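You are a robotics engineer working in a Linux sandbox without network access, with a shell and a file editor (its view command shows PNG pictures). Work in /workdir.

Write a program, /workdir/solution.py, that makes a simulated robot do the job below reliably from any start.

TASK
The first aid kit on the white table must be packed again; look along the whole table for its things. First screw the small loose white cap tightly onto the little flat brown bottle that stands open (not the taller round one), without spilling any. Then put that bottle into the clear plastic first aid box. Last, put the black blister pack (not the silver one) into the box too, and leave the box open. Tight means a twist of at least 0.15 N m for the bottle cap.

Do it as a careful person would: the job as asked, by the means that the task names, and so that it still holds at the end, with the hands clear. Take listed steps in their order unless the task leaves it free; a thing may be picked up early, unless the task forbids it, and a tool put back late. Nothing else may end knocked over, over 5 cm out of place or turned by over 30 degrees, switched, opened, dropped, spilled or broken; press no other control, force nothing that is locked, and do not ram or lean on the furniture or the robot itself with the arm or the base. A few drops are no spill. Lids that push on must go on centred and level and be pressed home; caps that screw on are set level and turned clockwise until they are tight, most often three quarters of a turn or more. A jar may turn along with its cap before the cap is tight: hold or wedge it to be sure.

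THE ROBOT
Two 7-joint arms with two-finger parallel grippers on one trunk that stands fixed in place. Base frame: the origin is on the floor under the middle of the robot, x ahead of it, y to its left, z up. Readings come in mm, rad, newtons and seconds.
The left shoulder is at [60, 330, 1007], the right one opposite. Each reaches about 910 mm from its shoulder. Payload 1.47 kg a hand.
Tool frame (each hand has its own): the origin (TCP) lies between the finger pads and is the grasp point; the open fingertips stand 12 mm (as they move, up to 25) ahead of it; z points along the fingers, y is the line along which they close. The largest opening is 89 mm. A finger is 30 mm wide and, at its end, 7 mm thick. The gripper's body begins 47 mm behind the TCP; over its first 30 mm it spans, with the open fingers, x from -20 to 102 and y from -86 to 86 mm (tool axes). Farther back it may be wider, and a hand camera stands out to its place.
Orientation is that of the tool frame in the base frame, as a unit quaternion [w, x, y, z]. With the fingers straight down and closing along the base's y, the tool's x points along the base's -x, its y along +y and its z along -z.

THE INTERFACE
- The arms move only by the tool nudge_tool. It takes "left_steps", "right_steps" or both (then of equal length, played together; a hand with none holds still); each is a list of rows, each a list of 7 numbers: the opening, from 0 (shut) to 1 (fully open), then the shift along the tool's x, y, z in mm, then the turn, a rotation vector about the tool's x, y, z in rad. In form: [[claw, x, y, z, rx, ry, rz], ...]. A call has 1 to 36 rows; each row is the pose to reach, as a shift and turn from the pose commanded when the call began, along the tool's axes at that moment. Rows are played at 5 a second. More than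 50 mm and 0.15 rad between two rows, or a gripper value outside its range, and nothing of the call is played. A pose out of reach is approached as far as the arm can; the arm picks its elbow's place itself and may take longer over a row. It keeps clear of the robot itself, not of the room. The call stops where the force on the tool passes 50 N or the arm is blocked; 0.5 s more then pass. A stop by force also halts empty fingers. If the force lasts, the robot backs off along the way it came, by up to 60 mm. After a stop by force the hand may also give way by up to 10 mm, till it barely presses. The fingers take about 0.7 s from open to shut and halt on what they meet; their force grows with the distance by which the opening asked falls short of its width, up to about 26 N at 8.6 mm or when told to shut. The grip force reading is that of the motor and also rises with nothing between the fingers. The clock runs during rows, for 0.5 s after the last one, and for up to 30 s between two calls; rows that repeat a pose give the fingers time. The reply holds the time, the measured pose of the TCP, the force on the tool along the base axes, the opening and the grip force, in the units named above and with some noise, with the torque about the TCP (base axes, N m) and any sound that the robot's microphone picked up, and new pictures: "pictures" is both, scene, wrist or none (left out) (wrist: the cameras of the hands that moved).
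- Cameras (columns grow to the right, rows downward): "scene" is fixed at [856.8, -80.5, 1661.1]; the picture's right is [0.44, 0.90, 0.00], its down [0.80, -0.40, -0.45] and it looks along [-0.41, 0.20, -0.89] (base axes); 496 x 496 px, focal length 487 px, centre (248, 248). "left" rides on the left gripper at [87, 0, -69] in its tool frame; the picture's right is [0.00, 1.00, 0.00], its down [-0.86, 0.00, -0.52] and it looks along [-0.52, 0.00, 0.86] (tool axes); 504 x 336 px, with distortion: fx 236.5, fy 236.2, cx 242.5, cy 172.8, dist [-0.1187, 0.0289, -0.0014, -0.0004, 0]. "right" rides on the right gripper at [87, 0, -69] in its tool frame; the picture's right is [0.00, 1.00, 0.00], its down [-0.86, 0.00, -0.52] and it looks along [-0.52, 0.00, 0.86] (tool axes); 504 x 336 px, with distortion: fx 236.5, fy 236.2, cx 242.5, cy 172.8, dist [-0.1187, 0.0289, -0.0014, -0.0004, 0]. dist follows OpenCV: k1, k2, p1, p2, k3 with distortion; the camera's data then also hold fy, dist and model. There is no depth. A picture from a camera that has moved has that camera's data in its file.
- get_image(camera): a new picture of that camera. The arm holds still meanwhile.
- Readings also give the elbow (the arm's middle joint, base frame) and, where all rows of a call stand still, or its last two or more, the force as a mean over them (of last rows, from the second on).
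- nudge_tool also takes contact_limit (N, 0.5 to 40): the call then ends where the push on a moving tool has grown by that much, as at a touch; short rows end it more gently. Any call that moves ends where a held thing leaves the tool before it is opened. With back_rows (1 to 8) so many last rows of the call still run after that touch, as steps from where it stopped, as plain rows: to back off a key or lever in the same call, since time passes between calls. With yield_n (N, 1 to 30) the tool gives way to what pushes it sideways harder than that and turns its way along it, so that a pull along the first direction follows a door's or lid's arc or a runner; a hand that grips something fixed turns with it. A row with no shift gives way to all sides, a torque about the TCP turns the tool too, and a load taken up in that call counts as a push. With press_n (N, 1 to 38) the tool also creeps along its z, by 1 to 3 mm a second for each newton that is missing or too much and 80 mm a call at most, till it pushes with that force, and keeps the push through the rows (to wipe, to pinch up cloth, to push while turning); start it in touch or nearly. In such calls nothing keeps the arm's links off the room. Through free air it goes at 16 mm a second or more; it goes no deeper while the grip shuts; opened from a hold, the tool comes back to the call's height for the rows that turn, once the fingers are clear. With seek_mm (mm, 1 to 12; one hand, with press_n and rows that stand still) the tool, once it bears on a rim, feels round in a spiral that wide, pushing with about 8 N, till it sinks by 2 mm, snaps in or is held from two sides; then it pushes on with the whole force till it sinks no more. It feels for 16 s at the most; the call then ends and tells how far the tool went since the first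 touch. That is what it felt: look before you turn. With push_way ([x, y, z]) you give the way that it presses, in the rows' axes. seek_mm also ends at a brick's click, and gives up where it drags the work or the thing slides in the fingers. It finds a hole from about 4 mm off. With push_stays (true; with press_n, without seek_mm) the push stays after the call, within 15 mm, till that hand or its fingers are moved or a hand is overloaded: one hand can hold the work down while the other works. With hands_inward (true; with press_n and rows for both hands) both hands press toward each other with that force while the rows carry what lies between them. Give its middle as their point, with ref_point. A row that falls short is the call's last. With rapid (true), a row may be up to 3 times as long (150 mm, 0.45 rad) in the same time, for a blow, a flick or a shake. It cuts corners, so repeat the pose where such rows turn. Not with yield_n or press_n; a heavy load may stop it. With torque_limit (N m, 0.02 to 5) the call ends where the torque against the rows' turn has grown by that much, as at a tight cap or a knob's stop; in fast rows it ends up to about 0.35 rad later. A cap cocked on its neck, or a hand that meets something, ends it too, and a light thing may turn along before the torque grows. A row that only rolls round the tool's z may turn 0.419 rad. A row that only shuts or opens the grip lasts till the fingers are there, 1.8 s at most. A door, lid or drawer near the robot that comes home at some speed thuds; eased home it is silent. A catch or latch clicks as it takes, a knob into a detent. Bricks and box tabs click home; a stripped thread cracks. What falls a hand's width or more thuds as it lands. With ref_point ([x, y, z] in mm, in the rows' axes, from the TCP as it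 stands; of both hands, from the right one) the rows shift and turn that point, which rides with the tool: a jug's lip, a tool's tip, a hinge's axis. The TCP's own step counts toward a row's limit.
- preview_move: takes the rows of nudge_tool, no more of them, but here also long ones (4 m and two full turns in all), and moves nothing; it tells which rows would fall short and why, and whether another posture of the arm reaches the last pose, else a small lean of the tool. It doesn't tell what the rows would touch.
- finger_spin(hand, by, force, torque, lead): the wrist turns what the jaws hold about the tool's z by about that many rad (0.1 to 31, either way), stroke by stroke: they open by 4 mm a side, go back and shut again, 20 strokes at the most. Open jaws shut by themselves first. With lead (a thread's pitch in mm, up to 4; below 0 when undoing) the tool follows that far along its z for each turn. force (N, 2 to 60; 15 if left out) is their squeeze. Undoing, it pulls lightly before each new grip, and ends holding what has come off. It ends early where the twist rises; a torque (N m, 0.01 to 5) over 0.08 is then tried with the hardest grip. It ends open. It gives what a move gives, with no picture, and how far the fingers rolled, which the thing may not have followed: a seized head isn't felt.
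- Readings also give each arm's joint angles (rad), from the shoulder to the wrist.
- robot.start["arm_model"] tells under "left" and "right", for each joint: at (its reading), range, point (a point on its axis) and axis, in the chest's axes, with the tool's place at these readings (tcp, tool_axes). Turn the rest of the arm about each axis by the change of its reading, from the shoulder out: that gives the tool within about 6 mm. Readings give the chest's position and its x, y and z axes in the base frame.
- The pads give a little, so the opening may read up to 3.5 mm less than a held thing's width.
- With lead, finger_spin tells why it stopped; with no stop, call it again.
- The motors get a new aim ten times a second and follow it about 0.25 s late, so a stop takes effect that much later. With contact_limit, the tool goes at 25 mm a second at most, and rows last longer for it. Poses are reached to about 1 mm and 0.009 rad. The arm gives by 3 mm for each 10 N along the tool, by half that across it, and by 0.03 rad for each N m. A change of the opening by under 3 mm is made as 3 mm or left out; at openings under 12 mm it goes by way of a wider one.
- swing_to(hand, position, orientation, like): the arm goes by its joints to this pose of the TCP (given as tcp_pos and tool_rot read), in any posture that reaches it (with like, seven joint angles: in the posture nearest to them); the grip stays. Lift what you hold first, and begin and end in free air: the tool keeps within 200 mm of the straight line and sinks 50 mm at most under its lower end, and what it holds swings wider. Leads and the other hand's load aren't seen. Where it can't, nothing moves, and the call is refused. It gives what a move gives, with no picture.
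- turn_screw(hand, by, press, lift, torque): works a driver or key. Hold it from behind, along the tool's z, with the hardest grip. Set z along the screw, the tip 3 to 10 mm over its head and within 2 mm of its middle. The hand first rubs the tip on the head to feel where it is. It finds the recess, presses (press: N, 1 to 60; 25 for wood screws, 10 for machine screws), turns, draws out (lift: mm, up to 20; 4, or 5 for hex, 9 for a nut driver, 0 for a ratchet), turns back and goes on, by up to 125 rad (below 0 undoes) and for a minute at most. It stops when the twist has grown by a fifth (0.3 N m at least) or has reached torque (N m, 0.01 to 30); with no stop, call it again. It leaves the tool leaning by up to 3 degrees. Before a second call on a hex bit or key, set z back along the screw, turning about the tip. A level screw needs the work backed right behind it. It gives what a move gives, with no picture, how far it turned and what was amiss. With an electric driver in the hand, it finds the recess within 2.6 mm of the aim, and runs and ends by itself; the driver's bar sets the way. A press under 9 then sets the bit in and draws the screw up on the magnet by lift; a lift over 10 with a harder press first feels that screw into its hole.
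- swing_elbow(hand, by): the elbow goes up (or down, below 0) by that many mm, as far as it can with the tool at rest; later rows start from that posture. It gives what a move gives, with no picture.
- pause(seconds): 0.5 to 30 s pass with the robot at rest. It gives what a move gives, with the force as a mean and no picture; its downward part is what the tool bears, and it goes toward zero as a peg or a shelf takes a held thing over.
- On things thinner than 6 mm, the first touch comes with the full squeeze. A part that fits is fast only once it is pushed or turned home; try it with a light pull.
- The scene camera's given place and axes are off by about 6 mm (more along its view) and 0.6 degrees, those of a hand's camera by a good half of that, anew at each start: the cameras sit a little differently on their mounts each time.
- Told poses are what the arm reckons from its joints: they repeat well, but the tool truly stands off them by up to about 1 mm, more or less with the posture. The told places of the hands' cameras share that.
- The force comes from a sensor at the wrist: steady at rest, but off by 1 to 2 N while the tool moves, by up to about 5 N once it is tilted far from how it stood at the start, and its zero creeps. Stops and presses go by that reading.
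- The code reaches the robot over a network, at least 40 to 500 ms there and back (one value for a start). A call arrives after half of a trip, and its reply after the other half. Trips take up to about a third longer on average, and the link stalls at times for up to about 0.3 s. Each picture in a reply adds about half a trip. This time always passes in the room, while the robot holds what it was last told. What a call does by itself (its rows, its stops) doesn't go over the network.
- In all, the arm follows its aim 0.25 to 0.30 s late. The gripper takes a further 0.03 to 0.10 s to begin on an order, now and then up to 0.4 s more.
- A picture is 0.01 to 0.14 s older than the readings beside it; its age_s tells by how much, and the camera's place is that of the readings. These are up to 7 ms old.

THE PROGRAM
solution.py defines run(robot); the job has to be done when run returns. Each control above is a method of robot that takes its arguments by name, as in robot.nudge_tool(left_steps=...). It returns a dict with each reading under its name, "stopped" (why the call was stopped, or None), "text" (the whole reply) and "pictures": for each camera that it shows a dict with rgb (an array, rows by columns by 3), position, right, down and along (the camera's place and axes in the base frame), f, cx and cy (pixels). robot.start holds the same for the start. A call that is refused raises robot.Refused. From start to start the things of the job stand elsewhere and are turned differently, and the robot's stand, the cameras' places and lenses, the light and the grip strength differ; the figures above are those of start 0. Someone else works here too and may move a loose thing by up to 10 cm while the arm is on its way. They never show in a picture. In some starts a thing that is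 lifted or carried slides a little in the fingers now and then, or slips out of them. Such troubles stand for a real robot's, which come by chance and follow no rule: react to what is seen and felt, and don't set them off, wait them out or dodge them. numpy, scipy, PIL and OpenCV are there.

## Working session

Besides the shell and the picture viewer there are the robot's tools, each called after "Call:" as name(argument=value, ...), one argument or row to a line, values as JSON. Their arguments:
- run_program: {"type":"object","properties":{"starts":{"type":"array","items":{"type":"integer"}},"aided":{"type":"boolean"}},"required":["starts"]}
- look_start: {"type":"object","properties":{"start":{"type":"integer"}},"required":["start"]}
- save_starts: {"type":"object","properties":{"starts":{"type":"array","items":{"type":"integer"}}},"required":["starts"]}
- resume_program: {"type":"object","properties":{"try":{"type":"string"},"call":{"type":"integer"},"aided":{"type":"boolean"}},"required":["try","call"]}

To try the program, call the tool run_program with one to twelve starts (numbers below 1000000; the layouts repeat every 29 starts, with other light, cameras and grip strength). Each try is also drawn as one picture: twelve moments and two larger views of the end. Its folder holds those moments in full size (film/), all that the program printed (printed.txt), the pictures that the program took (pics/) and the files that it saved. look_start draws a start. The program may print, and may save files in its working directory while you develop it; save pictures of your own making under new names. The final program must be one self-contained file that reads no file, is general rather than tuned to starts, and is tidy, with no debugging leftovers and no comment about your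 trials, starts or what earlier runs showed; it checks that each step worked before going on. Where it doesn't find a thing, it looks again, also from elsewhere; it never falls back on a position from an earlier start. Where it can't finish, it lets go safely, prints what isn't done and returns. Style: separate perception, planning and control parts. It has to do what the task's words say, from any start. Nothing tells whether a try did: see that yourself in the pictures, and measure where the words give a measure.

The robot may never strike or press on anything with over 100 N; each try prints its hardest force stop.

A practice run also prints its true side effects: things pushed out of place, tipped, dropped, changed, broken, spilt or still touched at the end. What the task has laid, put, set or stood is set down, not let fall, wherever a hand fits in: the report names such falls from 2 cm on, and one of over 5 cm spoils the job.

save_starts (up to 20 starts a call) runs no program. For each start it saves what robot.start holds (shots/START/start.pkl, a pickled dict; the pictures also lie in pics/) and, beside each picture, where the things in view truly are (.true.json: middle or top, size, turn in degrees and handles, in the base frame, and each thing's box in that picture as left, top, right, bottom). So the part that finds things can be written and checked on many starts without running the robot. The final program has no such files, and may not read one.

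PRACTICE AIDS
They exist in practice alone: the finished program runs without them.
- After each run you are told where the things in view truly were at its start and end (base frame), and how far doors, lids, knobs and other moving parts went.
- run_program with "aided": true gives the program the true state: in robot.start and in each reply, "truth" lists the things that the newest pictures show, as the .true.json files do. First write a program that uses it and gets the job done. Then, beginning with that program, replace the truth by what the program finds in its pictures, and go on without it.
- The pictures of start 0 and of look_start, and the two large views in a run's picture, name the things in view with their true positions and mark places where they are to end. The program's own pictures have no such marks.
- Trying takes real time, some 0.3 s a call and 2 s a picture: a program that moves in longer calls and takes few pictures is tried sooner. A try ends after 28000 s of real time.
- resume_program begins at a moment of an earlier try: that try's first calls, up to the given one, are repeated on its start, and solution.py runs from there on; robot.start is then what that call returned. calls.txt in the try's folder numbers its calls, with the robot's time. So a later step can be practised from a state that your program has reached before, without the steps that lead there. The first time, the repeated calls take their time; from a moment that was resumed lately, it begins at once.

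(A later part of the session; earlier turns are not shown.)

```bash
cd /workdir/dev; cat src/c_planning.py
```

```text
# ======================================================================================================
# Planning
# ======================================================================================================

def hand_blocks(opening):
    """The gripper as blocks in the tool frame, mirrored in y: lower corners and upper corners."""
    gap, tip = opening / 2, fingertip(opening)
    blocks = np.array([
        [-16, gap, tip - 12, 16, gap + 8, tip],                     # fingertip
        [-16, gap, -45, 16, gap + 16, tip - 10],                    # finger
        [-12, gap, -60, 12, gap + 27, tip - 42],                    # links, widening towards the knuckle
        [-9, gap, -70, 9, gap + 40, tip - 52],
        [-9, gap, -90, 9, 0.74 * gap + 56, tip - 61],
        [-29, 0, -100, 29, 54, -45],                                # body
        [-40, 0, -160, 40, 54, -100],
        [-48, 0, -280, 48, 52, -160],                               # wrist
        [-58, 0, -121, 0, 19, -81],                                 # block on the back
        [30, 0, -130, 90, 12, -90],                                 # camera and its bracket
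        [76, 0, -100, 114, 20, -66]], float)
    return blocks[:, :3], blocks[:, 3:]


def hand_corners(opening):
    low, high = hand_blocks(opening)
    return np.array([(x, side * b[1], z) for a, b in zip(low, high)
                     for x, side, z in product((a[0], b[0]), (-1, 1), (a[2], b[2]))])


def clearance(pose, opening, cloud, most=30.0):
    """The distance between the gripper and a cloud of obstacle points, capped at `most`."""
    local = (cloud - pose.position) @ pose.axes
    local[:, 1] = np.abs(local[:, 1])
    low, high = hand_blocks(opening)
    local = local[np.all((local > low.min(0) - most) & (local < high.max(0) + most), axis=1)][:, None]
    gaps = np.maximum(np.maximum(low - local, local - high), 0)
    return float(np.sqrt((gaps ** 2).sum(axis=2).min(initial=most ** 2)))


def column(place, local, top, bottom=0.0):
    return np.vstack([place.points(local, h) for h in np.linspace(bottom, top, int((top - bottom) / 14) + 2)])


def solid(kind, place):
    """A thing's surface as obstacle points."""
    if kind == "bottle":
        return np.vstack([column(place, outline(BOTTLE_HALF), BOTTLE_SHOULDER),
                          column(place, ring(CAP_RADIUS, 10), BOTTLE_HEIGHT + 4, BOTTLE_SHOULDER)])
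    if kind == "cap":
        return column(place, ring(CAP_RADIUS, 10), CAP_HEIGHT)
    if kind == "pack":
        return place.points(outline(PACK_HALF), PACK_HEIGHT)
    walls = [place.points(outline(half), height) for half, height in
             zip(np.linspace(FLOOR_HALF, MOUTH_HALF, 5), np.linspace(FLOOR_HEIGHT, RIM_HEIGHT, 5))]
    return np.vstack(walls + [column(place, outline(RIM_HALF), RIM_HEIGHT, RIM_HEIGHT - 8),
                              place.points(outline(LID_HALF), LID_HEIGHT)])


@dataclass
class World:
    """What is known of the table."""
    places: dict = field(default_factory=dict)
    seen_at: list = field(default_factory=list)                                # spots known to be table
    clutter: np.ndarray = field(default_factory=lambda: np.zeros((0, 2)))      # spots where other things lie
    contents: np.ndarray = field(default_factory=lambda: np.zeros((0, 2)))     # taken spots of the box's floor

    def note(self, kind, place):
        self.places[kind] = place
        self.seen_at += list(place.points(outline(LID_HALF, 300))[:, :2]) if kind == "box" else [place.xy]

    def obstacles(self, *ignored):
        clouds = [solid(kind, place) for kind, place in self.places.items() if kind not in ignored]
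        return np.vstack(clouds + [column(Place(np.zeros(2)), self.contents, FLOOR_HEIGHT + 36, FLOOR_HEIGHT + 8)])

    def clutter_cloud(self):
        return column(Place(np.zeros(2)), self.clutter, 42.0, 14.0)

    def footprints(self, *ignored):
        """A search tree over everything that takes up room on the table."""
        return cKDTree(np.vstack([self.obstacles(*ignored)[:, :2], self.clutter]))

    def is_table(self, xy):
        hull = cv2.convexHull(np.array(self.seen_at, np.float32))
        return cv2.pointPolygonTest(hull, (float(xy[0]), float(xy[1])), True) > -45

    def in_box(self, xy):
        return bool(np.all(np.abs(self.places["box"].local(xy)) < MOUTH_HALF))

    def side_limit(self):
        """How far left the arm may go: the wall is some way beyond anything that lies on the table."""
        return max(FREE_Y, max(xy[1] for xy in self.seen_at) + 80) if self.seen_at else FREE_Y


class Arm:
    """An arm's kinematics, and the postures that the robot's own controller will pass through."""
    LINK_RADII = np.array([0, 0, 75, 100, 70, 70, 55])

    def __init__(self, start, side):
        model, chest, frame = start["arm_model"][side], start["chest position"], np.array(start["chest axes"])
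        self.side, self.sign = side, (1 if side == "left" else -1)
        self.zero, self.limits = np.array(model["at"]), np.array(model["range"])
        self.pivots = np.array(model["point"]) @ frame + chest
        self.spins = np.array(model["axis"]) @ frame
        self.spins /= np.linalg.norm(self.spins, axis=1, keepdims=True)
        self.tcp, self.tool = np.array(model["tcp"]) @ frame + chest, (np.array(model["tool_axes"]) @ frame).T
        self.base = self.pivots[0, :2]

    def azimuth(self, xy):
        return float(np.arctan2(*(xy[:2] - self.base)[::-1]))

    def forward(self, joints):
        """The TCP, the tool's axes, and each joint's pivot and axis."""
        rotation, shift, pivots, spins = np.eye(3), np.zeros(3), [], []
        for pivot, spin, angle in zip(self.pivots, self.spins, joints - self.zero):
            pivots.append(rotation @ pivot + shift)
            spins.append(rotation @ spin)
            rotation = rotation @ cv2.Rodrigues(spin * angle)[0]
            shift = pivots[-1] - rotation @ pivot
        return rotation @ self.tcp + shift, rotation @ self.tool, np.array(pivots), np.array(spins)

    def solve(self, joints, pose, free=(0, 1, 2, 3, 4, 5, 6), rounds=6):
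        """The least joint motion that brings the tool to a pose; None if it does not get there."""
        joints, free = np.array(joints, float), list(free)
        for _ in range(rounds):
            tcp, axes, pivots, spins = self.forward(joints)
            error = np.r_[pose.position - tcp, 300 * cv2.Rodrigues(pose.axes @ axes.T)[0].ravel()]
            if np.linalg.norm(error) < 1.0:
                return joints
            jacobian = np.r_[np.cross(spins, tcp - pivots).T, 300 * spins.T][:, free]
            change = jacobian.T @ np.linalg.solve(jacobian @ jacobian.T + 30 * np.eye(6), error)
            joints[free] += change * min(1.0, 0.3 / np.abs(change).max())
        return None

    def posture(self, pose):
        """The plain elbow-up posture for a pose."""
        azimuth = self.azimuth(pose.position)
        seed = [-self.sign * azimuth, 0.3, 0, 1.8, 0, 1.0, self.sign * (pose.yaw - azimuth)]
        return self.solve(seed, pose, free=(0, 1, 3, 4, 5, 6), rounds=40)

    def at_ease(self, joints, side_limit):
        """Away from the joints' stops, from a straight elbow or wrist (where the elbow swings out) and the wall."""
        if joints is None or np.any(joints < self.limits[:, 0] + 0.12) or np.any(joints > self.limits[:, 1] - 0.12):
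            return False
        reach_left = (self.forward(joints)[2][:, 1] + self.LINK_RADII).max()
        return joints[3] > 0.66 and joints[5] > 0.27 and reach_left < side_limit

    def follow(self, joints, route, side_limit):
        """The posture after going through a route's poses in straight lines; None if it is awkward anywhere."""
        for start, end in zip(route, route[1:]):
            for pose in start.towards(end, 40, 0.2):
                joints = self.solve(joints, pose)
                if not self.at_ease(joints, side_limit):
                    return None
        return joints

    def entry(self, pose):
        """The pose high up and well within reach from which the hand comes down to a pose."""
        out = pose.position[:2] - self.base
        xy = self.base + out * np.clip(np.linalg.norm(out), 440, 580) / np.linalg.norm(out)
        return pose._replace(position=np.array([xy[0], min(xy[1], FREE_Y - 200), SWING_Z]))

    def can_do(self, route, side_limit, opening=FULL_OPENING):
        """Whether the arm can swing to a route's entry and then follow the route."""
        route = [self.entry(route[0])] + route
        corners = hand_corners(opening)
        if any(pose.point(corners)[:, 1].max() > side_limit for pose in route):
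            return False
        joints = self.posture(route[0])
        return self.at_ease(joints, side_limit) and self.follow(joints, route, side_limit) is not None


class Grip(NamedTuple):
    """A way of taking a thing from above."""
    kind: str
    opening: float          # on the way down
    width: float            # on the thing
    tip_height: float       # of the fingers' lowest corner over the thing's foot
    top: float              # of the thing
    tilts: tuple            # degrees, the best first
    sides: int              # directions from which the thing can be taken; 0 for any
    by_corner: bool = False

    def pose(self, place, yaw, tilt):
        corner = -FINGER_HALF * np.sign(tilt) if self.by_corner else 0.0
        height = self.tip_height + (0.0 if self.by_corner else FINGER_HALF * abs(np.sin(tilt)))
        return Pose(np.zeros(3), yaw, tilt).with_point_at(
            (corner, 0, fingertip(self.width)), at_height(place.xy, place.z + height))

    def yaws(self, place):
        count = self.sides or 24
        return place.yaw + np.arange(count) * 2 * np.pi / count


NECK_GRIP = Grip("bottle", 48, 2 * NECK_RADIUS, BOTTLE_HEIGHT - 14, BOTTLE_HEIGHT, (0, 12, 22, 32), 0)
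BODY_GRIP = Grip("bottle", 56, 2 * BOTTLE_HALF[1], 42, BOTTLE_HEIGHT + 4, (0, 12, 22, 30), 2)
CAP_GRIP = Grip("cap", 48, 2 * CAP_RADIUS, 2, CAP_HEIGHT, (0, 12, 22), 0)
# Upright fingertips ride up over the pack's domes; the corners of leaning pads reach down to its card.
PACK_GRIP = Grip("pack", 78, 2 * np.mean(PACK_HALF), 0, PACK_HEIGHT, (33, 27, 40, -30), 4, by_corner=True)

PERIOD = {"bottle": np.pi, "pack": np.pi / 2, "box": np.pi, "cap": 1e-6}     # turns after which a thing looks alike


def over(pose, opening, height=CLEAR_Z):
    """The pose straight above, with the hand's lowest point at a given height."""
    return pose.raised(height - pose.point(hand_corners(opening))[:, 2].min())


class Plan(NamedTuple):
    """How a hand takes a thing and where it goes with it."""
    side: str
    grip: Grip
    place: Place            # of the thing
    grasp: Pose
    lift: float = 0.0
    onward: tuple = ()      # poses after the lift; at the last one the thing stands at its goal
    goal: Place = None

    def approach(self):
        """The poses from which the hand looks on its way in: well clear, and just short of the thing."""
        return [over(self.grasp, self.grip.opening),
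                over(self.grasp, self.grip.opening, self.place.z + self.grip.top + 9)]

    def route(self):
        route = [self.approach()[0], self.grasp, self.grasp.raised(self.lift), *self.onward]
        return route + [over(route[-1], self.grip.opening)] if self.goal else route

    def adjusted(self, place):
        """The same plan for a slightly different place of the thing."""
        turn = wrap(place.yaw - self.place.yaw, PERIOD[self.grip.kind])
        xy = place.xy + turned(self.grasp.position[:2] - self.place.xy, turn)
        grasp = Pose(np.r_[xy, self.grasp.position[2]], self.grasp.yaw + turn, self.grasp.tilt)
        return self._replace(place=self.place._replace(xy=place.xy, yaw=self.place.yaw + turn), grasp=grasp)


class HoldPlan(Plan):
    """The left hand's hold on the bottle: from the side and leaning, to leave the neck free for the right hand."""

    @classmethod
    def at(cls, place):
        position = at_height(place.xy + 25 * heading(place.yaw), place.z + 51)
        return cls("left", BODY_GRIP, place, Pose(position, place.yaw, rad(-45)))

    def approach(self):
        return [self.grasp.shifted(-back * self.grasp.axes[:, 2]) for back in (110, 50)]


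HOLD_YAW = rad(120)
STROKE = (HOLD_YAW - rad(140), HOLD_YAW - rad(220))      # the right hand's yaws that keep it clear of the left


def cap_pose(xy, height, yaw=STROKE[0]):
    """The right hand's pose with the foot of the held cap at a height over the table."""
    return CAP_GRIP.pose(Place(xy, z=TABLE_Z + height), yaw, 0.0)


class Planner:
    """Chooses grasps, places and routes that the arms can follow without touching anything."""

    def __init__(self, arms, world):
        self.arms, self.world = arms, world

    def _first_doable(self, rated):
        """The cheapest of (cost, plan) pairs that its arm can carry out."""
        for _, plan in sorted(rated, key=lambda pair: pair[0])[:400]:
            if self.arms[plan.side].can_do(plan.route(), self.world.side_limit(), plan.grip.opening):
                return plan
        return None

    def _grasps(self, grip, sides, tilts=None, also=np.zeros((0, 3))):
        """(cost, plan) for each way of taking a thing that touches nothing else."""
        place, rated = self.world.places[grip.kind], []
        obstacles, clutter = np.vstack([self.world.obstacles(grip.kind), also]), self.world.clutter_cloud()
        for side, (rank, tilt), yaw in product(sides, enumerate(tilts or grip.tilts), grip.yaws(place)):
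            arm = self.arms[side]
            azimuth, reach = arm.azimuth(place.xy), distance(place.xy, arm.base)
            twist = wrap(yaw - azimuth)
            grasp = grip.pose(place, azimuth + twist, rad(tilt))
            room = clearance(grasp, grip.opening, obstacles)
            if room > 5 and reach - 300 * np.sin(rad(tilt)) * np.cos(twist) < 740:
                cost = (8 * rank + 3 * abs(twist) + reach / 20 - min(room, 20)
                        - clearance(grasp, grip.opening, clutter, 10))
                rated.append((cost, Plan(side, grip, place, grasp)))
        return rated

    def _free_spots(self, near, room, *ignored):
        """Spots of bare table with this much room round them, the nearest first."""
        spots = np.array(list(product(np.arange(-300, 301, 15), repeat=2))) + near
        spots = spots[self.world.footprints(*ignored).query(spots)[0] > room]
        return sorted((spot for spot in spots if self.world.is_table(spot)), key=lambda spot: distance(spot, near))

    def is_station(self, place):
        """Whether both hands can work on the bottle at this place."""
        hold, limit = HoldPlan.at(place), self.world.side_limit()
        others = np.vstack([self.world.obstacles("bottle"), self.world.clutter_cloud()])
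        strokes = [cap_pose(place.xy, BOTTLE_HEIGHT + 40)] + [cap_pose(place.xy, 76, yaw) for yaw in STROKE]
        return (abs(place.yaw - HOLD_YAW) < rad(8) and clearance(hold.grasp, hold.grip.opening, others) > 10
                and self.arms["left"].can_do(hold.route(), limit) and self.arms["right"].can_do(strokes, limit))

    def station(self):
        """A place for the bottle where it can be held and capped, with room to pick up the cap."""
        between_hands = (self.arms["left"].base + self.arms["right"].base) / 2 + (510, -20)
        for spot in self._free_spots(between_hands, 55, "bottle")[:200]:
            place = Place(spot, HOLD_YAW)
            cap = self.world.places["cap"].xy
            beside_hold = min(distance(spot + k * heading(HOLD_YAW), cap) for k in (0, 70, 140))
            if beside_hold > 105 and self.is_station(place):
                return place
        return None

    def _low_way(self, kind, goal, room):
        """Corners of the shortest way over bare table to a goal (none if it is straight); None without a way."""
        start, taken = self.world.places[kind].xy, self.world.footprints(kind)
        room = min(room, taken.query(start)[0] - 2)

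        def free(a, b):
            return taken.query(np.linspace(a, b, 40))[0].min() >= room

        if free(start, goal):
            return []
        corners = [spot for spot in self._free_spots((start + goal) / 2, room, kind)
                   if free(start, spot) and free(spot, goal)]
        return [min(corners, key=lambda spot: distance(start, spot) + distance(spot, goal))] if corners else None

    def shift(self, grip, goal):
        """Move a thing across the table: just over it where the way is free, else over what lies between."""
        corners, lift, rated = self._low_way(grip.kind, goal.xy, 40), 5.0, []
        if corners is None:
            corners, lift = [], RIM_HEIGHT + 12
        obstacles = self.world.obstacles(grip.kind)
        for cost, plan in self._grasps(grip, self.arms):
            least = wrap(goal.yaw - plan.place.yaw, PERIOD[grip.kind])
            for turn in (least, least - np.copysign(PERIOD[grip.kind], least)):
                release = grip.pose(goal, plan.grasp.yaw + turn, plan.grasp.tilt)
                way = [grip.pose(Place(xy), plan.grasp.yaw + turn / 2, plan.grasp.tilt) for xy in corners] + [release]
                room = min(clearance(pose, grip.opening, obstacles) for pose in way)
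                if room > 5:
                    onward = (*(pose.raised(lift) for pose in way), release)
                    rated.append((cost + 4 * abs(turn) - min(room, 15), plan._replace(lift=lift, onward=onward, goal=goal)))
        return self._first_doable(rated)

    def nearer_spot(self, kind, side):
        """A roomy spot where a thing is within easy reach of a hand."""
        base = self.arms[side].base
        out = self.world.places[kind].xy - base
        spots = self._free_spots(base + out * min(1, 560 / np.linalg.norm(out)), 90, kind)
        spots = [spot for spot in spots if distance(spot, self.world.places[kind].xy) > 30]
        return Place(spots[0], self.world.places[kind].yaw) if spots else None

    def fetch_cap(self, hold):
        """The right hand takes the cap, upright, and brings it over the held bottle."""
        holder = hold.grasp.point(np.vstack([hand_corners(hold.grip.width), at_height(ring(45), -70)]))
        above = cap_pose(hold.place.xy, BOTTLE_HEIGHT + 35)
        lift = BOTTLE_HEIGHT + 35
        return self._first_doable([(cost + 6 * abs(plan.grasp.yaw - above.yaw), plan._replace(lift=lift, onward=(above,)))
                                   for cost, plan in self._grasps(CAP_GRIP, ["right"], (0,), holder)])

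    def _berths(self, grip, half, tilts):
        """(cost, goal, pose) for each place on the box's floor where a thing and the hand fit, the best first."""
        box, obstacles = self.world.places["box"], self.world.obstacles(grip.kind)
        taken, rated = cKDTree(obstacles[obstacles[:, 2] < box.z + RIM_HEIGHT - 10, :2]), []
        footprint = np.array(list(product(*(np.linspace(-h, h, 9) for h in half))))
        grid = product(*(np.arange(-h + 20, h - 19, 5) for h in FLOOR_HALF))
        for local, yaw in product(grid, wrap(box.yaw, np.pi) + np.array([0, np.pi / 2, -np.pi / 2])):
            goal = Place(box.points(local)[:2], yaw, box.z + FLOOR_HEIGHT)
            fit = taken.query(goal.points(footprint)[:, :2])[0].min()
            for rank, tilt in enumerate(tilts if fit > 5 else ()):
                release = grip.pose(goal, yaw, rad(tilt))
                room = min(fit, clearance(release, grip.width + 10, obstacles, 15))
                if room > 3:
                    # The bottle goes towards an end of the box, to leave the middle for the pack.
                    aside = abs(local[1]) / 3 if grip.kind == "bottle" else 0.0
                    rated.append((rank + 2 * abs(yaw) - 3 * min(room, 7) - room / 2 - aside, goal, release))
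        return sorted(rated, key=lambda berth: berth[0])

    def stow(self, grip):
        """The left hand takes a thing, carries it over the rim and stands it on a free part of the box's floor."""
        half, tilts = (BOTTLE_HALF, grip.tilts) if grip.kind == "bottle" else ((max(PACK_HALF),) * 2, (30, 20, 10, 0))
        arm, limit = self.arms["left"], self.world.side_limit()
        lift = 12 + (RIM_HEIGHT if grip.kind == "bottle" else FLOOR_HEIGHT + BODY_GRIP.top + 12)
        grasps, tried = self._grasps(grip, ["left"]), 0
        for _, goal, release in self._berths(grip, half, tilts)[:300]:
            if not arm.can_do([over(release, grip.opening), release], limit, grip.opening):
                continue
            rated = []
            for cost, plan in grasps:
                above = release.raised(lift - FLOOR_HEIGHT)
                if grip.by_corner:      # The pack may lean, so the hand stands up before it turns.
                    upright = grip.pose(plan.place, plan.grasp.yaw, 0.0).raised(lift)
                    inboard = upright.shifted([0, min(0, FREE_Y - 150 - upright.position[1]), 0])
                    way = (inboard, inboard._replace(yaw=release.yaw), above)
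                elif np.isclose(plan.grasp.tilt, release.tilt):
                    way = (above,)
                else:
                    continue
                rated.append((cost + 2 * abs(plan.grasp.yaw - release.yaw),
                              plan._replace(lift=lift, onward=(*way, release), goal=goal)))
            plan, tried = self._first_doable(rated), tried + 1
            if plan or tried > 12:
                return plan
        return None
```

```bash
cd /workdir/dev; cat src/d_control.py; cat src/e_task.py
```

```text
# ======================================================================================================
# Control
# ======================================================================================================

class Setback(Exception):
    """A step did not work, and is to be tried again from a fresh look."""


class Link:
    """The robot's controls, with the newest readings."""

    def __init__(self, robot):
        self.robot, self.readings = robot, dict(robot.start)

    def call(self, control, **arguments):
        try:
            reply = getattr(self.robot, control)(**arguments)
        except self.robot.Refused as refusal:
            raise Setback(f"{control} was refused: {refusal}") from refusal
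        self.readings.update(reply)
        return reply


class Hand:
    """Moves and feels with one hand."""
    MOST_ROWS = 36

    def __init__(self, link, arm):
        self.link, self.arm, self.side = link, arm, arm.side
        self.opening = FULL_OPENING                 # as asked for
        self.yaw = np.pi                            # tells which whole turn the wrist is in
        self.way_out = []                           # poses that lead back to free air

    def _read(self, name):
        return np.array(self.link.readings[f"{self.side}_{name}"])

    @property
    def axes(self):
        return Rotation.from_quat(np.roll(self._read("tool_rot"), -1)).as_matrix()

    @property
    def pose(self):
        axes = self.axes
        yaw = self.yaw + wrap(np.arctan2(axes[0, 1], -axes[1, 1]) - self.yaw)
        return Pose(self._read("tcp_pos"), yaw, np.arctan2(axes[2, 0], -axes[2, 2]))

    @property
    def width(self):
        return float(self._read("gripper_width"))

    @property
    def twist(self):
        """The torque against a clockwise turn about the vertical."""
        return float(self._read("torque")[2])

    def holds(self, width, tolerance=4.0):
        return abs(self.width - width) < tolerance and self._read("gripper_force") > 6

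    def _play(self, poses, **options):
        """Go through poses as rows; tells why the robot stopped early, if it did."""
        for first in range(0, len(poses), self.MOST_ROWS):
            here, axes, part = self.pose, self.axes, poses[first:first + self.MOST_ROWS]
            rows = [[self.opening / FULL_OPENING, *(pose.position - here.position) @ axes,
                     *Rotation.from_matrix(axes.T @ pose.axes).as_rotvec()] for pose in part]
            reply = self.link.call("nudge_tool", pictures="none", **options,
                                   **{f"{self.side}_steps": np.array(rows).tolist()})
            self.yaw = (here.yaw + part[-1].yaw) / 2
            if reply["stopped"]:
                return reply["stopped"]
        return None

    def try_move(self, target, step=45.0, turn=0.13, **options):
        poses = self.pose.towards(target, step, turn) + [target]
        while len(poses) > 20 and abs(poses[-1].yaw - self.pose.yaw) > 2.4:      # a row turns by under half a turn
            stop, poses = self._play(poses[:16], **options), poses[16:]
            if stop:
                return stop
        return self._play(poses, **options)

    def move(self, target, **options):
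        stop = self.try_move(target, **options)
        if stop or distance(self.pose.position, target.position) > 8:
            raise Setback(f"the {self.side} hand did not get through: {stop or 'out of reach'}")

    def feel_down(self, depth, force=3.0):
        """Sink slowly until the hand or what it holds touches; tells whether it did."""
        return self.try_move(self.pose.raised(-depth), step=1.0, contact_limit=force) is not None

    def set_fingers(self, opening, pose=None):
        self.opening = float(np.clip(opening, 0, FULL_OPENING))
        pose = pose or self.pose
        return self._play([pose] * 4)

    def seek(self, radius):
        """Press lightly and feel round until what is held sinks into place."""
        self._play([self.pose] * 3, press_n=6, seek_mm=radius)

    def swing(self, pose):
        joints = self.arm.posture(pose)
        if joints is None:
            raise Setback(f"the {self.side} arm has no posture for a pose")
        orientation = np.roll(Rotation.from_matrix(pose.axes).as_quat(), 1)
        reply = self.link.call("swing_to", hand=self.side, position=pose.position.tolist(),
                               orientation=orientation.tolist(), like=joints.tolist())
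        self.yaw = pose.yaw
        if reply["stopped"]:
            raise Setback(f"the {self.side} arm's swing was stopped: {reply['stopped']}")

    def withdraw(self):
        """Go back up to free air."""
        if self.pose.position[2] < SWING_Z - 30:
            if not self.way_out and over(self.pose, self.width).position[2] > self.pose.position[2] + 5:
                self.way_out = [over(self.pose, self.width)]
            while self.way_out:
                self.move(self.way_out.pop(0))
            self.move(self.arm.entry(self.pose))
        self.way_out = []

    def travel(self, pose, opening=None):
        """Go to a pose by way of free air, arriving in the plain posture."""
        self.withdraw()
        self.swing(self.arm.entry(pose))
        self.opening = self.opening if opening is None else opening
        self.move(pose)

    def park(self):
        rest = Pose(np.array([430.0, self.arm.base[1] - 10 * self.arm.sign, SWING_Z + 40]), 0.0, 0.0)
        if distance(self.pose.position, rest.position) > 10:
            self.withdraw()
            self.swing(rest)

    def pinch(self, grasp, grip):
        """Take a thin thing by its edges, with both fingertips pressed on the table so that they cannot ride over it."""
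        self.move(over(grasp, self.opening, TABLE_Z + 6), step=5, contact_limit=5)
        if not self.feel_down(12, force=2.5):
            raise Setback("the fingertips found no table")
        table = self.pose.point(hand_corners(self.width))[:, 2].min()
        for opening, press in ((grip.width + 9, 0.5), (grip.width + 9, 2.5), (grip.width - 7, 2.5)):
            pose = over(grasp, max(opening, grip.width), table - press)
            for _ in range(3):          # Rubbing on the table can be taken for a lost hold, which ends the call.
                if self.set_fingers(opening, pose) is None:
                    break
        self.try_move(over(grasp, self.width, table + 0.5))

    def set_down(self, release, grip):
        """Lower what is held until it bears, and let go."""
        if self.pose.position[2] < release.position[2] + 12 or not self.try_move(release.raised(10), step=5, contact_limit=5):
            if not self.feel_down(self.pose.position[2] - release.position[2] + 8):
                raise Setback(f"the {grip.kind} found nothing to stand on")
        self.set_fingers(self.width + 10, self.pose.raised(0.5))


# ======================================================================================================
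# The job
# ======================================================================================================

NAMES = {"bottle": "flat brown bottle", "cap": "white cap", "pack": "black blister pack", "box": "first aid box"}
TIGHT_TWIST = 0.15
AIMED_TWIST = 0.23


class Job:
    def __init__(self, robot):
        self.link = Link(robot)
        arms = {side: Arm(robot.start, side) for side in ("left", "right")}
        self.hands = {side: Hand(self.link, arm) for side, arm in arms.items()}
        self.left, self.right = self.hands["left"], self.hands["right"]
        self.world = World()
        self.planner = Planner(arms, self.world)
        self.eyes = Eyes(self.link)
        self.carried = {}           # side: the grip in which that hand has something off the table

    # ---- looking ----

    def look_from(self, hand, xy, height=1000.0):
        pose = Pose(at_height(xy, height), 0.0, rad(25))
        hand.withdraw()
        hand.swing(pose)
        if hand.opening < FULL_OPENING:
            hand.set_fingers(FULL_OPENING)
        return self.eyes.view(hand)

    def survey(self, *kinds):
        """Find things anywhere on the table, looking from more places until all are found."""
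        views, wanted = [self.eyes.scene_view()], list(kinds)
        stops = ([("left", (560, 250)), ("right", (560, -200)), ("left", (700, 200)), ("right", (700, -160))],
                 [("left", (470, 290)), ("right", (470, -130)), ("right", (560, -420), 1100), ("right", (690, -420), 1100)])
        for round_ in stops:
            for side, *where in round_:
                views.append(self.look_from(self.hands[side], *where))
            for kind in list(wanted):
                place = self.eyes.find(kind, views, self.world)
                if place:
                    self.world.note(kind, place)
                    wanted.remove(kind)
            if not wanted:
                break
        for hand in self.hands.values():
            hand.park()
        if wanted:
            raise Setback("the " + " and the ".join(NAMES[kind] for kind in wanted) + " could not be found")
        return views

    def look_again(self, hand, kind, radius=130.0):
        """Find a thing near its last known place in a new picture of a hand's camera."""
        place = self.eyes.find(kind, [self.eyes.view(hand)], self.world, self.world.places[kind], radius)
        if place:
            self.world.note(kind, place)
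        return place

    def inspect_box(self):
        """Measure the box and map what lies in it."""
        self.right.park()
        box = self.world.places["box"]
        views = [self.look_from(self.left, box.xy + (-30, shift), 950) for shift in (-30, 30)]
        box = self.eyes.find("box", views, self.world, box, 130.0)
        if box is None:
            raise Setback("the box is not where it was")
        self.world.note("box", box)
        self.world.contents = self.eyes.contents(views, box)

    # ---- taking and putting ----

    def reach(self, make_plan):
        """Bring the fingers round a thing, looking on the way; a thing that has moved is planned for anew."""
        for _ in range(4):
            plan = make_plan()
            if plan is None:
                return None
            hand, kind = self.hands[plan.side], plan.grip.kind
            for other in self.hands.values():
                if other is not hand and other.opening > 0:
                    other.park()
            hand.travel(plan.approach()[0], plan.grip.opening)
            for stage in range(2):
                if stage:
                    hand.move(plan.approach()[stage], step=20)
                hand.way_out = [plan.approach()[0]]
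                place = self.look_again(hand, kind)
                if place is None and stage:
                    hand.move(plan.approach()[0])
                    place = self.look_again(hand, kind)
                if place is None:
                    hand.withdraw()
                    place = self.look_again(hand, kind)
                    if place is None:
                        raise Setback(f"the {NAMES[kind]} is not where it was")
                    break
                if distance(place.xy, plan.place.xy) > 12 or abs(wrap(place.yaw - plan.place.yaw, PERIOD[kind])) > rad(12):
                    break
                plan = plan.adjusted(place)
            else:
                hand.move(plan.approach()[1])
                return plan
        raise Setback(f"the {NAMES[kind]} does not stay in place")

    def close_on(self, plan):
        hand, grip = self.hands[plan.side], plan.grip
        if grip.by_corner:
            hand.pinch(plan.grasp, grip)
        else:
            hand.move(plan.grasp, step=4, contact_limit=4)
            hand.set_fingers(grip.width + 8, plan.grasp)
            hand.set_fingers(0, plan.grasp)
        if not hand.holds(grip.width, 5.0):
            hand.set_fingers(grip.opening, hand.pose.raised(1))
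            raise Setback(f"the fingers did not close on the {NAMES[grip.kind]}")

    def carry(self, plan, poses, step):
        hand = self.hands[plan.side]
        self.carried[plan.side], hand.way_out = plan.grip, []
        for pose in poses:
            stop = hand.try_move(pose, step=step, turn=step / 170)
            if not hand.holds(plan.grip.width, 5.0):
                del self.carried[plan.side]
                raise Setback(f"the {NAMES[plan.grip.kind]} slipped out of the fingers")
            if stop:
                hand.move(pose, step=step, turn=step / 170)

    def transfer(self, make_plan, step=20.0):
        """Take a thing and set it down at its goal; tells whether there was a way to."""
        plan = self.reach(make_plan)
        if plan is None:
            return False
        hand = self.hands[plan.side]
        self.close_on(plan)
        self.carry(plan, [plan.grasp.raised(plan.lift), *plan.onward[:-1]], step)
        hand.set_down(plan.onward[-1], plan.grip)
        del self.carried[plan.side]
        self.world.note(plan.grip.kind, plan.goal)
        hand.move(over(hand.pose, hand.width), step=20)
        return True

    def bring_nearer(self, grip, side):
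        goal = self.planner.nearer_spot(grip.kind, side)
        if goal is None or not self.transfer(lambda: self.planner.shift(grip, goal), step=12):
            raise Setback(f"there is no room to take the {NAMES[grip.kind]}")

    # ---- capping the bottle ----

    def bottle_place(self):
        place = self.world.places["bottle"]
        return place._replace(yaw=HOLD_YAW + wrap(place.yaw - HOLD_YAW, np.pi))

    def plan_hold(self):
        return HoldPlan.at(self.bottle_place()) if self.planner.is_station(self.bottle_place()) else None

    def hold_bottle(self):
        """Stand the bottle where both hands can work on it, and hold it there with the left hand."""
        for _ in range(3):
            goal = self.planner.station()
            if goal is None or not self.transfer(lambda: self.planner.shift(NECK_GRIP, goal), step=11):
                raise Setback("there is no way to bring the bottle between the hands")
            hold = self.reach(self.plan_hold)
            if hold:
                self.close_on(hold)
                return hold
        raise Setback("the bottle does not stay between the hands")

    def seat_cap(self, plan, hold):
        """Set the held cap on the neck; gives the hand's pose with the cap sunk over it."""
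        hand, neck = self.right, hold.place.xy
        rim = plan.grasp.position[2] + BOTTLE_HEIGHT
        for radius in (4, 6, 8):
            self.carry(plan, [cap_pose(neck, BOTTLE_HEIGHT + 35)], 20)
            aim = self.eyes.aim_cap(self.eyes.view(hand), hold.place)
            if aim is None:
                break
            hand.move(cap_pose(aim, BOTTLE_HEIGHT + 10), step=5, contact_limit=4)
            hand.feel_down(24)
            touch = hand.pose.position[2]
            if touch > rim - CAP_SEAT_DEPTH + 2:
                hand.seek(radius)
            height = hand.pose.position[2]
            sunk = touch - height > CAP_SEAT_DEPTH - 2 or abs(rim - CAP_SEAT_DEPTH - height) < 2
            if sunk and abs(rim - CAP_SEAT_DEPTH - height) < 7 and hand.holds(CAP_GRIP.width):
                return hand.pose._replace(yaw=STROKE[0], tilt=0.0)
            hand.move(hand.pose.raised(12), step=4)
        raise Setback("the cap did not go onto the neck")

    def screw_cap(self, seat):
        """Turn the seated cap clockwise, stroke by stroke, until the wrist feels that it is tight."""
        hand, done, best, slack = self.right, 0.0, 0.0, self.right.twist

        def pose(yaw):
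            return seat._replace(yaw=yaw).raised(-THREAD_PITCH * (done + STROKE[0] - yaw) / (2 * np.pi))

        for stroke in range(12):
            if stroke:
                hand.set_fingers(CAP_GRIP.width + 11)
                hand.move(pose(STROKE[0]))
                slack = hand.twist
                hand.set_fingers(0, pose(STROKE[0]))
                if not hand.holds(CAP_GRIP.width) or not self.left.holds(BODY_GRIP.width):
                    raise Setback("the cap or the bottle is no longer in the fingers")
            if best < 0.06:
                hand.try_move(pose(STROKE[1]), torque_limit=0.08)
            while best < AIMED_TWIST and hand.pose.yaw > STROKE[1] + rad(3):
                hand.try_move(pose(hand.pose.yaw - rad(4)))
                best = max(best, hand.twist - slack)
            done += STROKE[0] - hand.pose.yaw
            if best >= AIMED_TWIST or (best > TIGHT_TWIST + 0.03 and STROKE[0] - hand.pose.yaw > rad(60)):
                break
        return best, done

    def cap_bottle(self):
        hold = self.hold_bottle()
        plan = self.reach(lambda: self.planner.fetch_cap(hold))
        if plan is None:
            self.let_go()
            self.bring_nearer(CAP_GRIP, "right")
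            raise Setback("the cap had to be moved within reach")
        self.close_on(plan)
        self.carry(plan, [plan.grasp.raised(plan.lift)], 20)
        seat = self.seat_cap(plan, hold)
        del self.carried["right"]
        twist, angle = self.screw_cap(seat)
        self.right.set_fingers(CAP_GRIP.opening)
        if twist < TIGHT_TWIST:
            raise Setback("the cap does not get tight")
        print(f"The cap is tight: {twist:.2f} N m after {np.degrees(angle):.0f} degrees.")
        del self.world.places["cap"]
        self.right.park()
        self.left.set_fingers(BODY_GRIP.opening)

    # ---- packing ----

    def stow(self, grip):
        self.inspect_box()
        if not self.transfer(lambda: self.planner.stow(grip)):
            self.bring_nearer(grip, "left")
            raise Setback(f"the {NAMES[grip.kind]} had to be moved within reach")
        self.eyes.view(self.left)

    # ---- the whole ----

    def let_go(self):
        """Put down whatever is carried, open both hands and take them away."""
        for hand in (self.right, self.left):
            if hand.opening < hand.width:
                hand.set_fingers(hand.width + 20)
            hand.park()

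    def run(self):
        views = self.survey("box", "bottle", "cap", "pack")
        self.world.clutter = self.eyes.clutter(views, self.world)
        self.cap_bottle()
        self.stow(BODY_GRIP)
        self.stow(PACK_GRIP)
        self.left.park()


def run(robot):
    Job(robot).run()
```

```bash
cd /workdir/dev; cat src/y_truth.py src/z_dev.py plancheck.py cam.py sheet.py
```

```text
class Eyes:
    """Development stand-in that reads the truth."""
    NAMES={'bottle':'antiseptic bottle','cap':'bottle cap','pack':'blister pack','box':'first aid box'}
    def __init__(s,link): s.link=link
    def view(s,hand): return s.link.call('get_image',camera=hand.side)['truth']
    def scene_view(s): return s.link.call('get_image',camera='scene')['truth']
    def find(s,kind,views,world,near=None,radius=0):
        for v in views[::-1]:
            for t in v:
                if t['name']==s.NAMES[kind] and (kind!='pack' or t['centre'][1]>-150):
                    note('find',kind,t['centre'],t.get('yaw'),t.get('tilt'))
                    return Place(np.array(t['centre'][:2]),rad(t.get('yaw',0)))
    def contents(s,views,box):
        g=lambda c,h:np.array(list(product(np.linspace(-h[0],h[0],int(h[0]/3)),np.linspace(-h[1],h[1],int(h[1]/3)))))+c
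        return box.points(np.vstack([g((-47,-81),(13,21)),g((-42,6),(14,35)),g((0,80),(55,16))]))[:,:2]
    def clutter(s,views,world):
        return world.places['box'].points(outline((35,21))+(44,-163))[:,:2]
    def aim_cap(s,view,place):
        p=s.find('bottle',[view],None); c=s.find('cap',[view],None)
        if p and c: return p.xy-(c.xy-np.array(s.link.readings['right_tcp_pos'][:2]))


# ---------------- development overlay ----------------
import pickle, time, traceback
LOG=[]; SHOTS=[]; T0=time.time()
def _f(x): return np.round(np.array(x,float),1).tolist()
_call=Link.call
def call(self,control,**a):
    import sys
    st=[]; f=sys._getframe(1)
    while f:
        if f.f_code.co_name not in('_play','try_move','run','call','<module>','_run') and f.f_code.co_filename==call.__code__.co_filename: st.append(f.f_code.co_name)
        f=f.f_back
    tag='/'.join(st[::-1]); r=_call(self,control,**a); R=self.readings
    if r.get('truth') is not None:
        self.truth=r['truth']
    if control=='get_image':
        c=a['camera']; SHOTS.append(dict(tag=tag,cam=c,pic=r['pictures'][c],truth=r.get('truth'),n=len(LOG)+1,
            **{k:R.get(c+'_'+k) for k in('tcp_pos','tool_rot','gripper_width')})); LOG.append(f"{len(LOG)+1} {tag} pic {c}")
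    else:
        h=a.get('hand') or ('left' if 'left_steps' in a else 'right'); g=lambda k:R[h+'_'+k]
        A=Rotation.from_quat(np.roll(g('tool_rot'),-1)).as_matrix()
        LOG.append(f"{len(LOG)+1} {R['t']} {h[0]} {tag} {g('tcp_pos')} y{np.degrees(np.arctan2(A[0,1],-A[1,1])):.0f} t{np.degrees(np.arctan2(A[2,0],-A[2,2])):.0f} F{g('force')} Tz{g('torque')[2]} w{g('gripper_width')}/{g('gripper_force')} q{_f(g('joint angles'))} e{g('elbow')[1]:.0f} {(r['stopped'] or '')[22:95]} {[l for l in r['text'].splitlines() if 'sound' in l or 'heard' in l] or ''}".replace(', ',','))
    return r
Link.call=call
def note(*a): LOG.append(f"   # "+' '.join(str(x) for x in a)) if False else NOTES.append((len(LOG),' '.join(str(x) for x in a)))
NOTES=[]
_run=run
def run(robot):
    try: _run(robot)
    except Exception as e:
        print('FAILED',repr(e)[:200]); note(traceback.format_exc())
    finally:
        out=[]
        for i,l in enumerate(['start']+LOG):
            out.append(l); out+=['    # '+t for n,t in NOTES if n==i]
        open('log.txt','w').write('\n'.join(out)+'\n')
        pickle.dump(dict(shots=SHOTS,start={k:v for k,v in robot.start.items()}),open('shots.pkl','wb'))
import sys,time; sys.path[:0]=['/tmp','/workdir/dev']
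from sol import *
import cam
D=np.degrees
def desc(p): return None if p is None else f"{p.side[0]} y{D(p.grasp.yaw):.0f} t{D(p.grasp.tilt):.0f} L{p.lift:.0f} n{len(p.onward)}"+(f" ->y{D(p.onward[-1].yaw):.0f} t{D(p.onward[-1].tilt):.0f}" if p.onward else '')
def world(i):
    T=cam.truth(i); w=World(); e=Eyes(None)
    for k in('box','bottle','pack','cap'):
        p=e.find(k,[[t for t in T if 'centre' in t]],w)
        if p is None and k=='cap': p=Place(w.places['box'].xy+(-126,-321))
        w.note(k,p)
    w.clutter=e.clutter(None,w); return w,e
if __name__=='__main__':
  for i in map(int,sys.argv[1:]) if sys.argv[1:] else range(29):
    t0=time.time(); S=cam.start(i); arms={s:Arm(S,s) for s in('left','right')}; w,e=world(i); P=Planner(arms,w); box=w.places['box']
    st=P.station(); out=[str(i),str(box.xy),'W',str(st and st.xy.round())]
    if st:
        out+=['|',desc(P.shift(NECK_GRIP,st))]; w.note('bottle',st); out+=['| cap',desc(P.fetch_cap(HoldPlan.at(st)))]; del w.places['cap']
        w.contents=e.contents(None,box); p=P.stow(BODY_GRIP); out+=['| B',desc(p)]
        if p:
            out+=[box.local(p.goal.xy).round(),round(clearance(p.onward[-1],38,w.obstacles('bottle')))]; w.note('bottle',p.goal); p=P.stow(PACK_GRIP); out+=['| P',desc(p)]
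            if p: out+=[round(clearance(p.grasp,78,w.obstacles('pack'))),box.local(p.goal.xy).round(),round(clearance(p.onward[-1],71,w.obstacles('pack')))]
    print(*out,'%.1fs'%(time.time()-t0),flush=True)
import numpy as np, cv2, pickle, json
class Cam:
    def __init__(s,p):
        s.rgb=p.get('rgb'); s.o=np.array(p['position'],float)
        R=np.array([p['right'],p['down'],p['along']],float).T
        u,_,vt=np.linalg.svd(R); s.R=u@vt
        s.K=np.array([[p['f'],0,p['cx']],[0,p.get('fy',p['f']),p['cy']],[0,0,1.]])
        s.d=np.array(p.get('dist',[0]*5),float); s.p=p
    def proj(s,P):
        P=np.asarray(P,float); c=(P-s.o)@s.R
        x=c[...,0]/c[...,2]; y=c[...,1]/c[...,2]; r2=x*x+y*y
        k1,k2,p1,p2,k3=s.d; g=1+k1*r2+k2*r2**2+k3*r2**3
        xd=x*g+2*p1*x*y+p2*(r2+2*x*x); yd=y*g+p1*(r2+2*y*y)+2*p2*x*y
        return np.stack([s.K[0,0]*xd+s.K[0,2],s.K[1,1]*yd+s.K[1,2]],-1)
    def ray(s,uv):
        uv=np.asarray(uv,float).reshape(-1,1,2)
        n=cv2.undistortPointsIter(uv,s.K,s.d,None,None,(3,50,1e-9)).reshape(-1,2)
        return np.c_[n,np.ones(len(n))]@s.R.T
    def at(s,uv,z):
        r=s.ray(uv); return s.o+r*((z-s.o[2])/r[:,2])[:,None]
    def ortho(s,x0,x1,y0,y1,z,res=1.):
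        X,Y=np.meshgrid(np.arange(x0,x1,res),np.arange(y0,y1,res),indexing='ij')
        uv=s.proj(np.stack([X,Y,np.full_like(X,z)],-1)).astype(np.float32)
        return cv2.remap(s.rgb,uv[...,0],uv[...,1],cv2.INTER_CUBIC)
def start(i): return pickle.load(open(f'/workdir/shots/{i}/start.pkl','rb'))
def truth(i):
    th={}
    for c in ['scene','left','right']:
        for t in json.load(open(f'/workdir/shots/{i}/pics/000_{c}.true.json'))['things']:
            th[(t['name'],tuple(t['centre']))]=t
    return list(th.values())
def load(path):
    p=json.load(open(path[:-4]+'.json')); p['rgb']=cv2.imread(path)[...,::-1].copy(); return Cam(p)
import sys,cv2,numpy as np,glob
def sheet(files,out,cols=3,scale=1.0,crop=None,gain=1.6):
    ims=[]
    for f in files:
        im=cv2.imread(f) if isinstance(f,str) else f
        if crop: im=im[crop[1]:crop[3],crop[0]:crop[2]]
        im=np.clip(im.astype(float)*gain,0,255).astype(np.uint8)
        im=cv2.resize(im,None,fx=scale,fy=scale,interpolation=cv2.INTER_CUBIC)
        if isinstance(f,str): cv2.putText(im,f.split('/')[-1][:-4],(3,14),0,.5,(0,255,255),1)
        ims.append(im)
    H=max(i.shape[0] for i in ims); W=max(i.shape[1] for i in ims)
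    ims=[cv2.copyMakeBorder(i,0,H-i.shape[0],0,W-i.shape[1],0) for i in ims]
    while len(ims)%cols: ims.append(ims[0]*0)
    cv2.imwrite(out,np.vstack([np.hstack(ims[i:i+cols]) for i in range(0,len(ims),cols)]))
```

```bash
cd /workdir; ls runs; cat dev/e11.py; cat dev/lib.py; ls v | tail -40; cat runs/019/printed.txt | head -40
```

```text
003_start0
004_start0
005_start0
006_start6
007_start6
008_start6
009_start6
010_start6
011_start6
012_start6
013_start6
014_start6
015_start6
016_start6
017_start4
018_start4
019_start4
def run(robot):
    b=Bot(robot); L,R=b.L,b.R
    L.show=lambda tag: None
    L.swing([560,250,1000],0,0); L.pic()
    bx=lambda: b.find('first aid box')[0]['centre'][0]
    L.go([660,211,900],rad(90),0,w=66,hold=4)
    sg=1
    for h in (8,20,30,40,50,60):
        x0=bx(); z=807-h+tip(66)
        L.go([x0+sg*5,211,900],hold=1); L.go([x0+sg*5,211,z],hold=1)
        for k in range(30):
            L.go([x0+sg*(5+2*k),211,z],hold=2)
            if abs(bx()-x0)>=2: break
        print(h,'half width beyond gap',75-sg*(L.p[0]-bx())-33,L.p,bx(),L.g('force'))
        L.go([x0,211,z]); L.go([x0,211,900]); sg=-sg if h<30 else sg
import numpy as np
from scipy.spatial.transform import Rotation
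def tool_axes(yaw,tilt):
    c,s=np.cos(tilt),np.sin(tilt)
    return Rotation.from_rotvec([0,0,yaw]).as_matrix()@np.array([[c,0,s],[0,-1,0],[s,0,-c]])
class Kin:
    def __init__(s,start,h):
        m=start['arm_model'][h]; o=np.array(start['chest position'])
        s.at=np.array(m['at']); s.lim=np.array(m['range']); s.pt=np.array(m['point'])+o; s.ax=np.array(m['axis']); s.ax/=np.linalg.norm(s.ax,axis=1)[:,None]
        s.tcp=np.array(m['tcp'])+o; s.R=np.array(m['tool_axes']).T
    def fk(s,q):
        R=np.eye(3); t=np.zeros(3); P=[];A=[]
        T=Rotation.from_rotvec(s.ax*(q-s.at)[:,None]).as_matrix()
        for i in range(7):
            P.append(R@s.pt[i]+t); A.append(R@s.ax[i])
            t=t+R@(s.pt[i]-T[i]@s.pt[i]); R=R@T[i]
        return R@s.tcp+t,R@s.R,np.array(P),np.array(A)
    def ik(s,p,R,q,free=(0,1,3,4,5,6)):
        q=np.array(q,float); free=list(free)
        for i in range(100):
            x,Rr,P,A=s.fk(q); e=np.r_[p-x,300*Rotation.from_matrix(R@Rr.T).as_rotvec()]
            if np.linalg.norm(e)<.5: return q
            J=np.r_[np.cross(A,x-P).T,300*A.T][:,free]
            d=J.T@np.linalg.solve(J@J.T+100*np.eye(6),e); d*=min(1,.3/abs(d).max())
            q[free]+=d; q=np.clip(q,s.lim[:,0],s.lim[:,1])
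        return None
import pickle, cv2
rad=np.radians
def qR(q): return Rotation.from_quat([q[1],q[2],q[3],q[0]]).as_matrix()
def tip(w): return -30.04+np.sqrt(55**2-((w-88.8)/2+35.465)**2)
class Bot:
    def __init__(s,robot):
        s.r=robot; s.s=dict(robot.start); s.s.update(robot.pause(seconds=.5) if 'left_tcp_pos' not in s.s else {}); s.log=[]; s.truth=robot.start.get('truth')
        s.L=Hand(s,'left'); s.R=Hand(s,'right')
    def call(s,name,tag='',**kw):
        rep=getattr(s.r,name)(**kw); s.s.update(rep); s.log.append((tag or name,rep)); return rep
    def pic(s,c,tag=''): return s.call('get_image','pic '+tag,camera=c)
    def save(s): pickle.dump(s.log,open('log.pkl','wb'))
    def find(s,n): return [t for t in s.s['truth'] if t['name']==n]
    def tr(s,names=('bottle cap','antiseptic bottle')):
        print('      ',' | '.join(f"{n[-6:]} {t['centre']} yaw {t.get('yaw')} tilt {t.get('tilt')} z {t.get('foot_top_z')}" for n in names for t in s.find(n)))
class Hand:
    def __init__(s,b,h):
        s.b=b; s.h=h; s.claw=min(1,s.g('gripper_width')/88.8); s.sg=1 if h=='left' else -1
        q=s.g('joint angles'); p=s.p; az=np.arctan2(p[1]-s.sg*330,p[0]-60); s.yaw0=az+s.sg*q[6]; s.K=Kin(b.r.start,h) if 'arm_model' in b.r.start else None
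    def g(s,k): return s.b.s[s.h+'_'+k]
    @property
    def p(s): return np.array(s.g('tcp_pos'))
    @property
    def Rm(s): return qR(s.g('tool_rot'))
    def ang(s):
        R=s.Rm; yaw=np.arctan2(R[0,1],-R[1,1]); yaw+=2*np.pi*np.round((s.yaw0-yaw)/2/np.pi); s.yaw0=yaw
        return yaw,np.arctan2(R[2,0],-R[2,2])
    def show(s,tag):
        y,t=s.ang(); extra=[l for l in s.b.s['text'].split('\n') if not l.startswith(('t:','left_','right_','chest','stopped in','stops so')) and 'joints allow' not in l]
        print(s.h[0],tag,s.b.s['t'],s.g('tcp_pos'),'%.0f %.0f'%(np.degrees(y),np.degrees(t)),'F',s.g('force'),'Tz',s.g('torque')[2],'w',s.g('gripper_width'),'q',np.round(s.g('joint angles'),1).tolist(),'ely',round(s.g('elbow')[1]),(s.b.s['stopped'] or '')[:90],*extra)
    def rows(s,rows,tag='rows',**kw):
        kw.setdefault('pictures','none')
        r=s.b.call('nudge_tool',tag,**{s.h+'_steps':[[float(x) for x in r] for r in rows]},**kw); s.show(tag); return r
    def go(s,p=None,yaw=None,tilt=None,w=None,step=40,astep=.14,hold=0,tag='go',**kw):
        p0,R0=s.p,s.Rm; y0,t0=s.ang(); p=p0 if p is None else np.array(p,float); yaw=y0 if yaw is None else yaw; tilt=t0 if tilt is None else tilt
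        if w is not None: s.claw=w/88.8
        n=int(max(1,np.ceil(np.linalg.norm(p-p0)/step),np.ceil(np.hypot(yaw-y0,tilt-t0)/astep))); rows=[]
        if n+hold>36 or abs(yaw-y0)>3:
            s.go((p+p0)/2,(yaw+y0)/2,(tilt+t0)/2,None,step,astep,0,tag,**kw); return s.go(p,yaw,tilt,None,step,astep,hold,tag,**kw)
        for k in list(range(1,n+1))+[n]*hold:
            f=k/n; R=tool_axes(y0+f*(yaw-y0),t0+f*(tilt-t0))
            rows.append([s.claw,*(R0.T@(p-p0)*f),*Rotation.from_matrix(R0.T@R).as_rotvec()])
        s.yaw0=(yaw+y0)/2
        return s.rows(rows,tag,**kw)
    def rel(s,d,**kw): return s.go(s.p+np.array(d,float),**kw)
    def grip(s,w,n=1):
        s.claw=w/88.8; return s.rows([[s.claw,0,0,0,0,0,0]]*n,'grip')
    def pic(s,tag=''): return s.b.pic(s.h,tag)

def swing(s,p,yaw,tilt):
    p=np.array(p,float); az=np.arctan2(p[1]-s.sg*330,p[0]-60); R=tool_axes(yaw,tilt)
    q=s.K.ik(p,R,[-s.sg*az,.3,0,1.8,0,1,s.sg*(yaw-az)]); Q=Rotation.from_matrix(R).as_quat()
    s.b.call('swing_to',hand=s.h,position=p.tolist(),orientation=[Q[3],*Q[:3]],like=q.tolist()); s.yaw0=yaw; s.show('swing')
Hand.swing=swing
a.png
grip.png
grip2.png
scene0.png
scene1.png
wr.pngcat: runs/019/printed.txt: No such file or directory
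```

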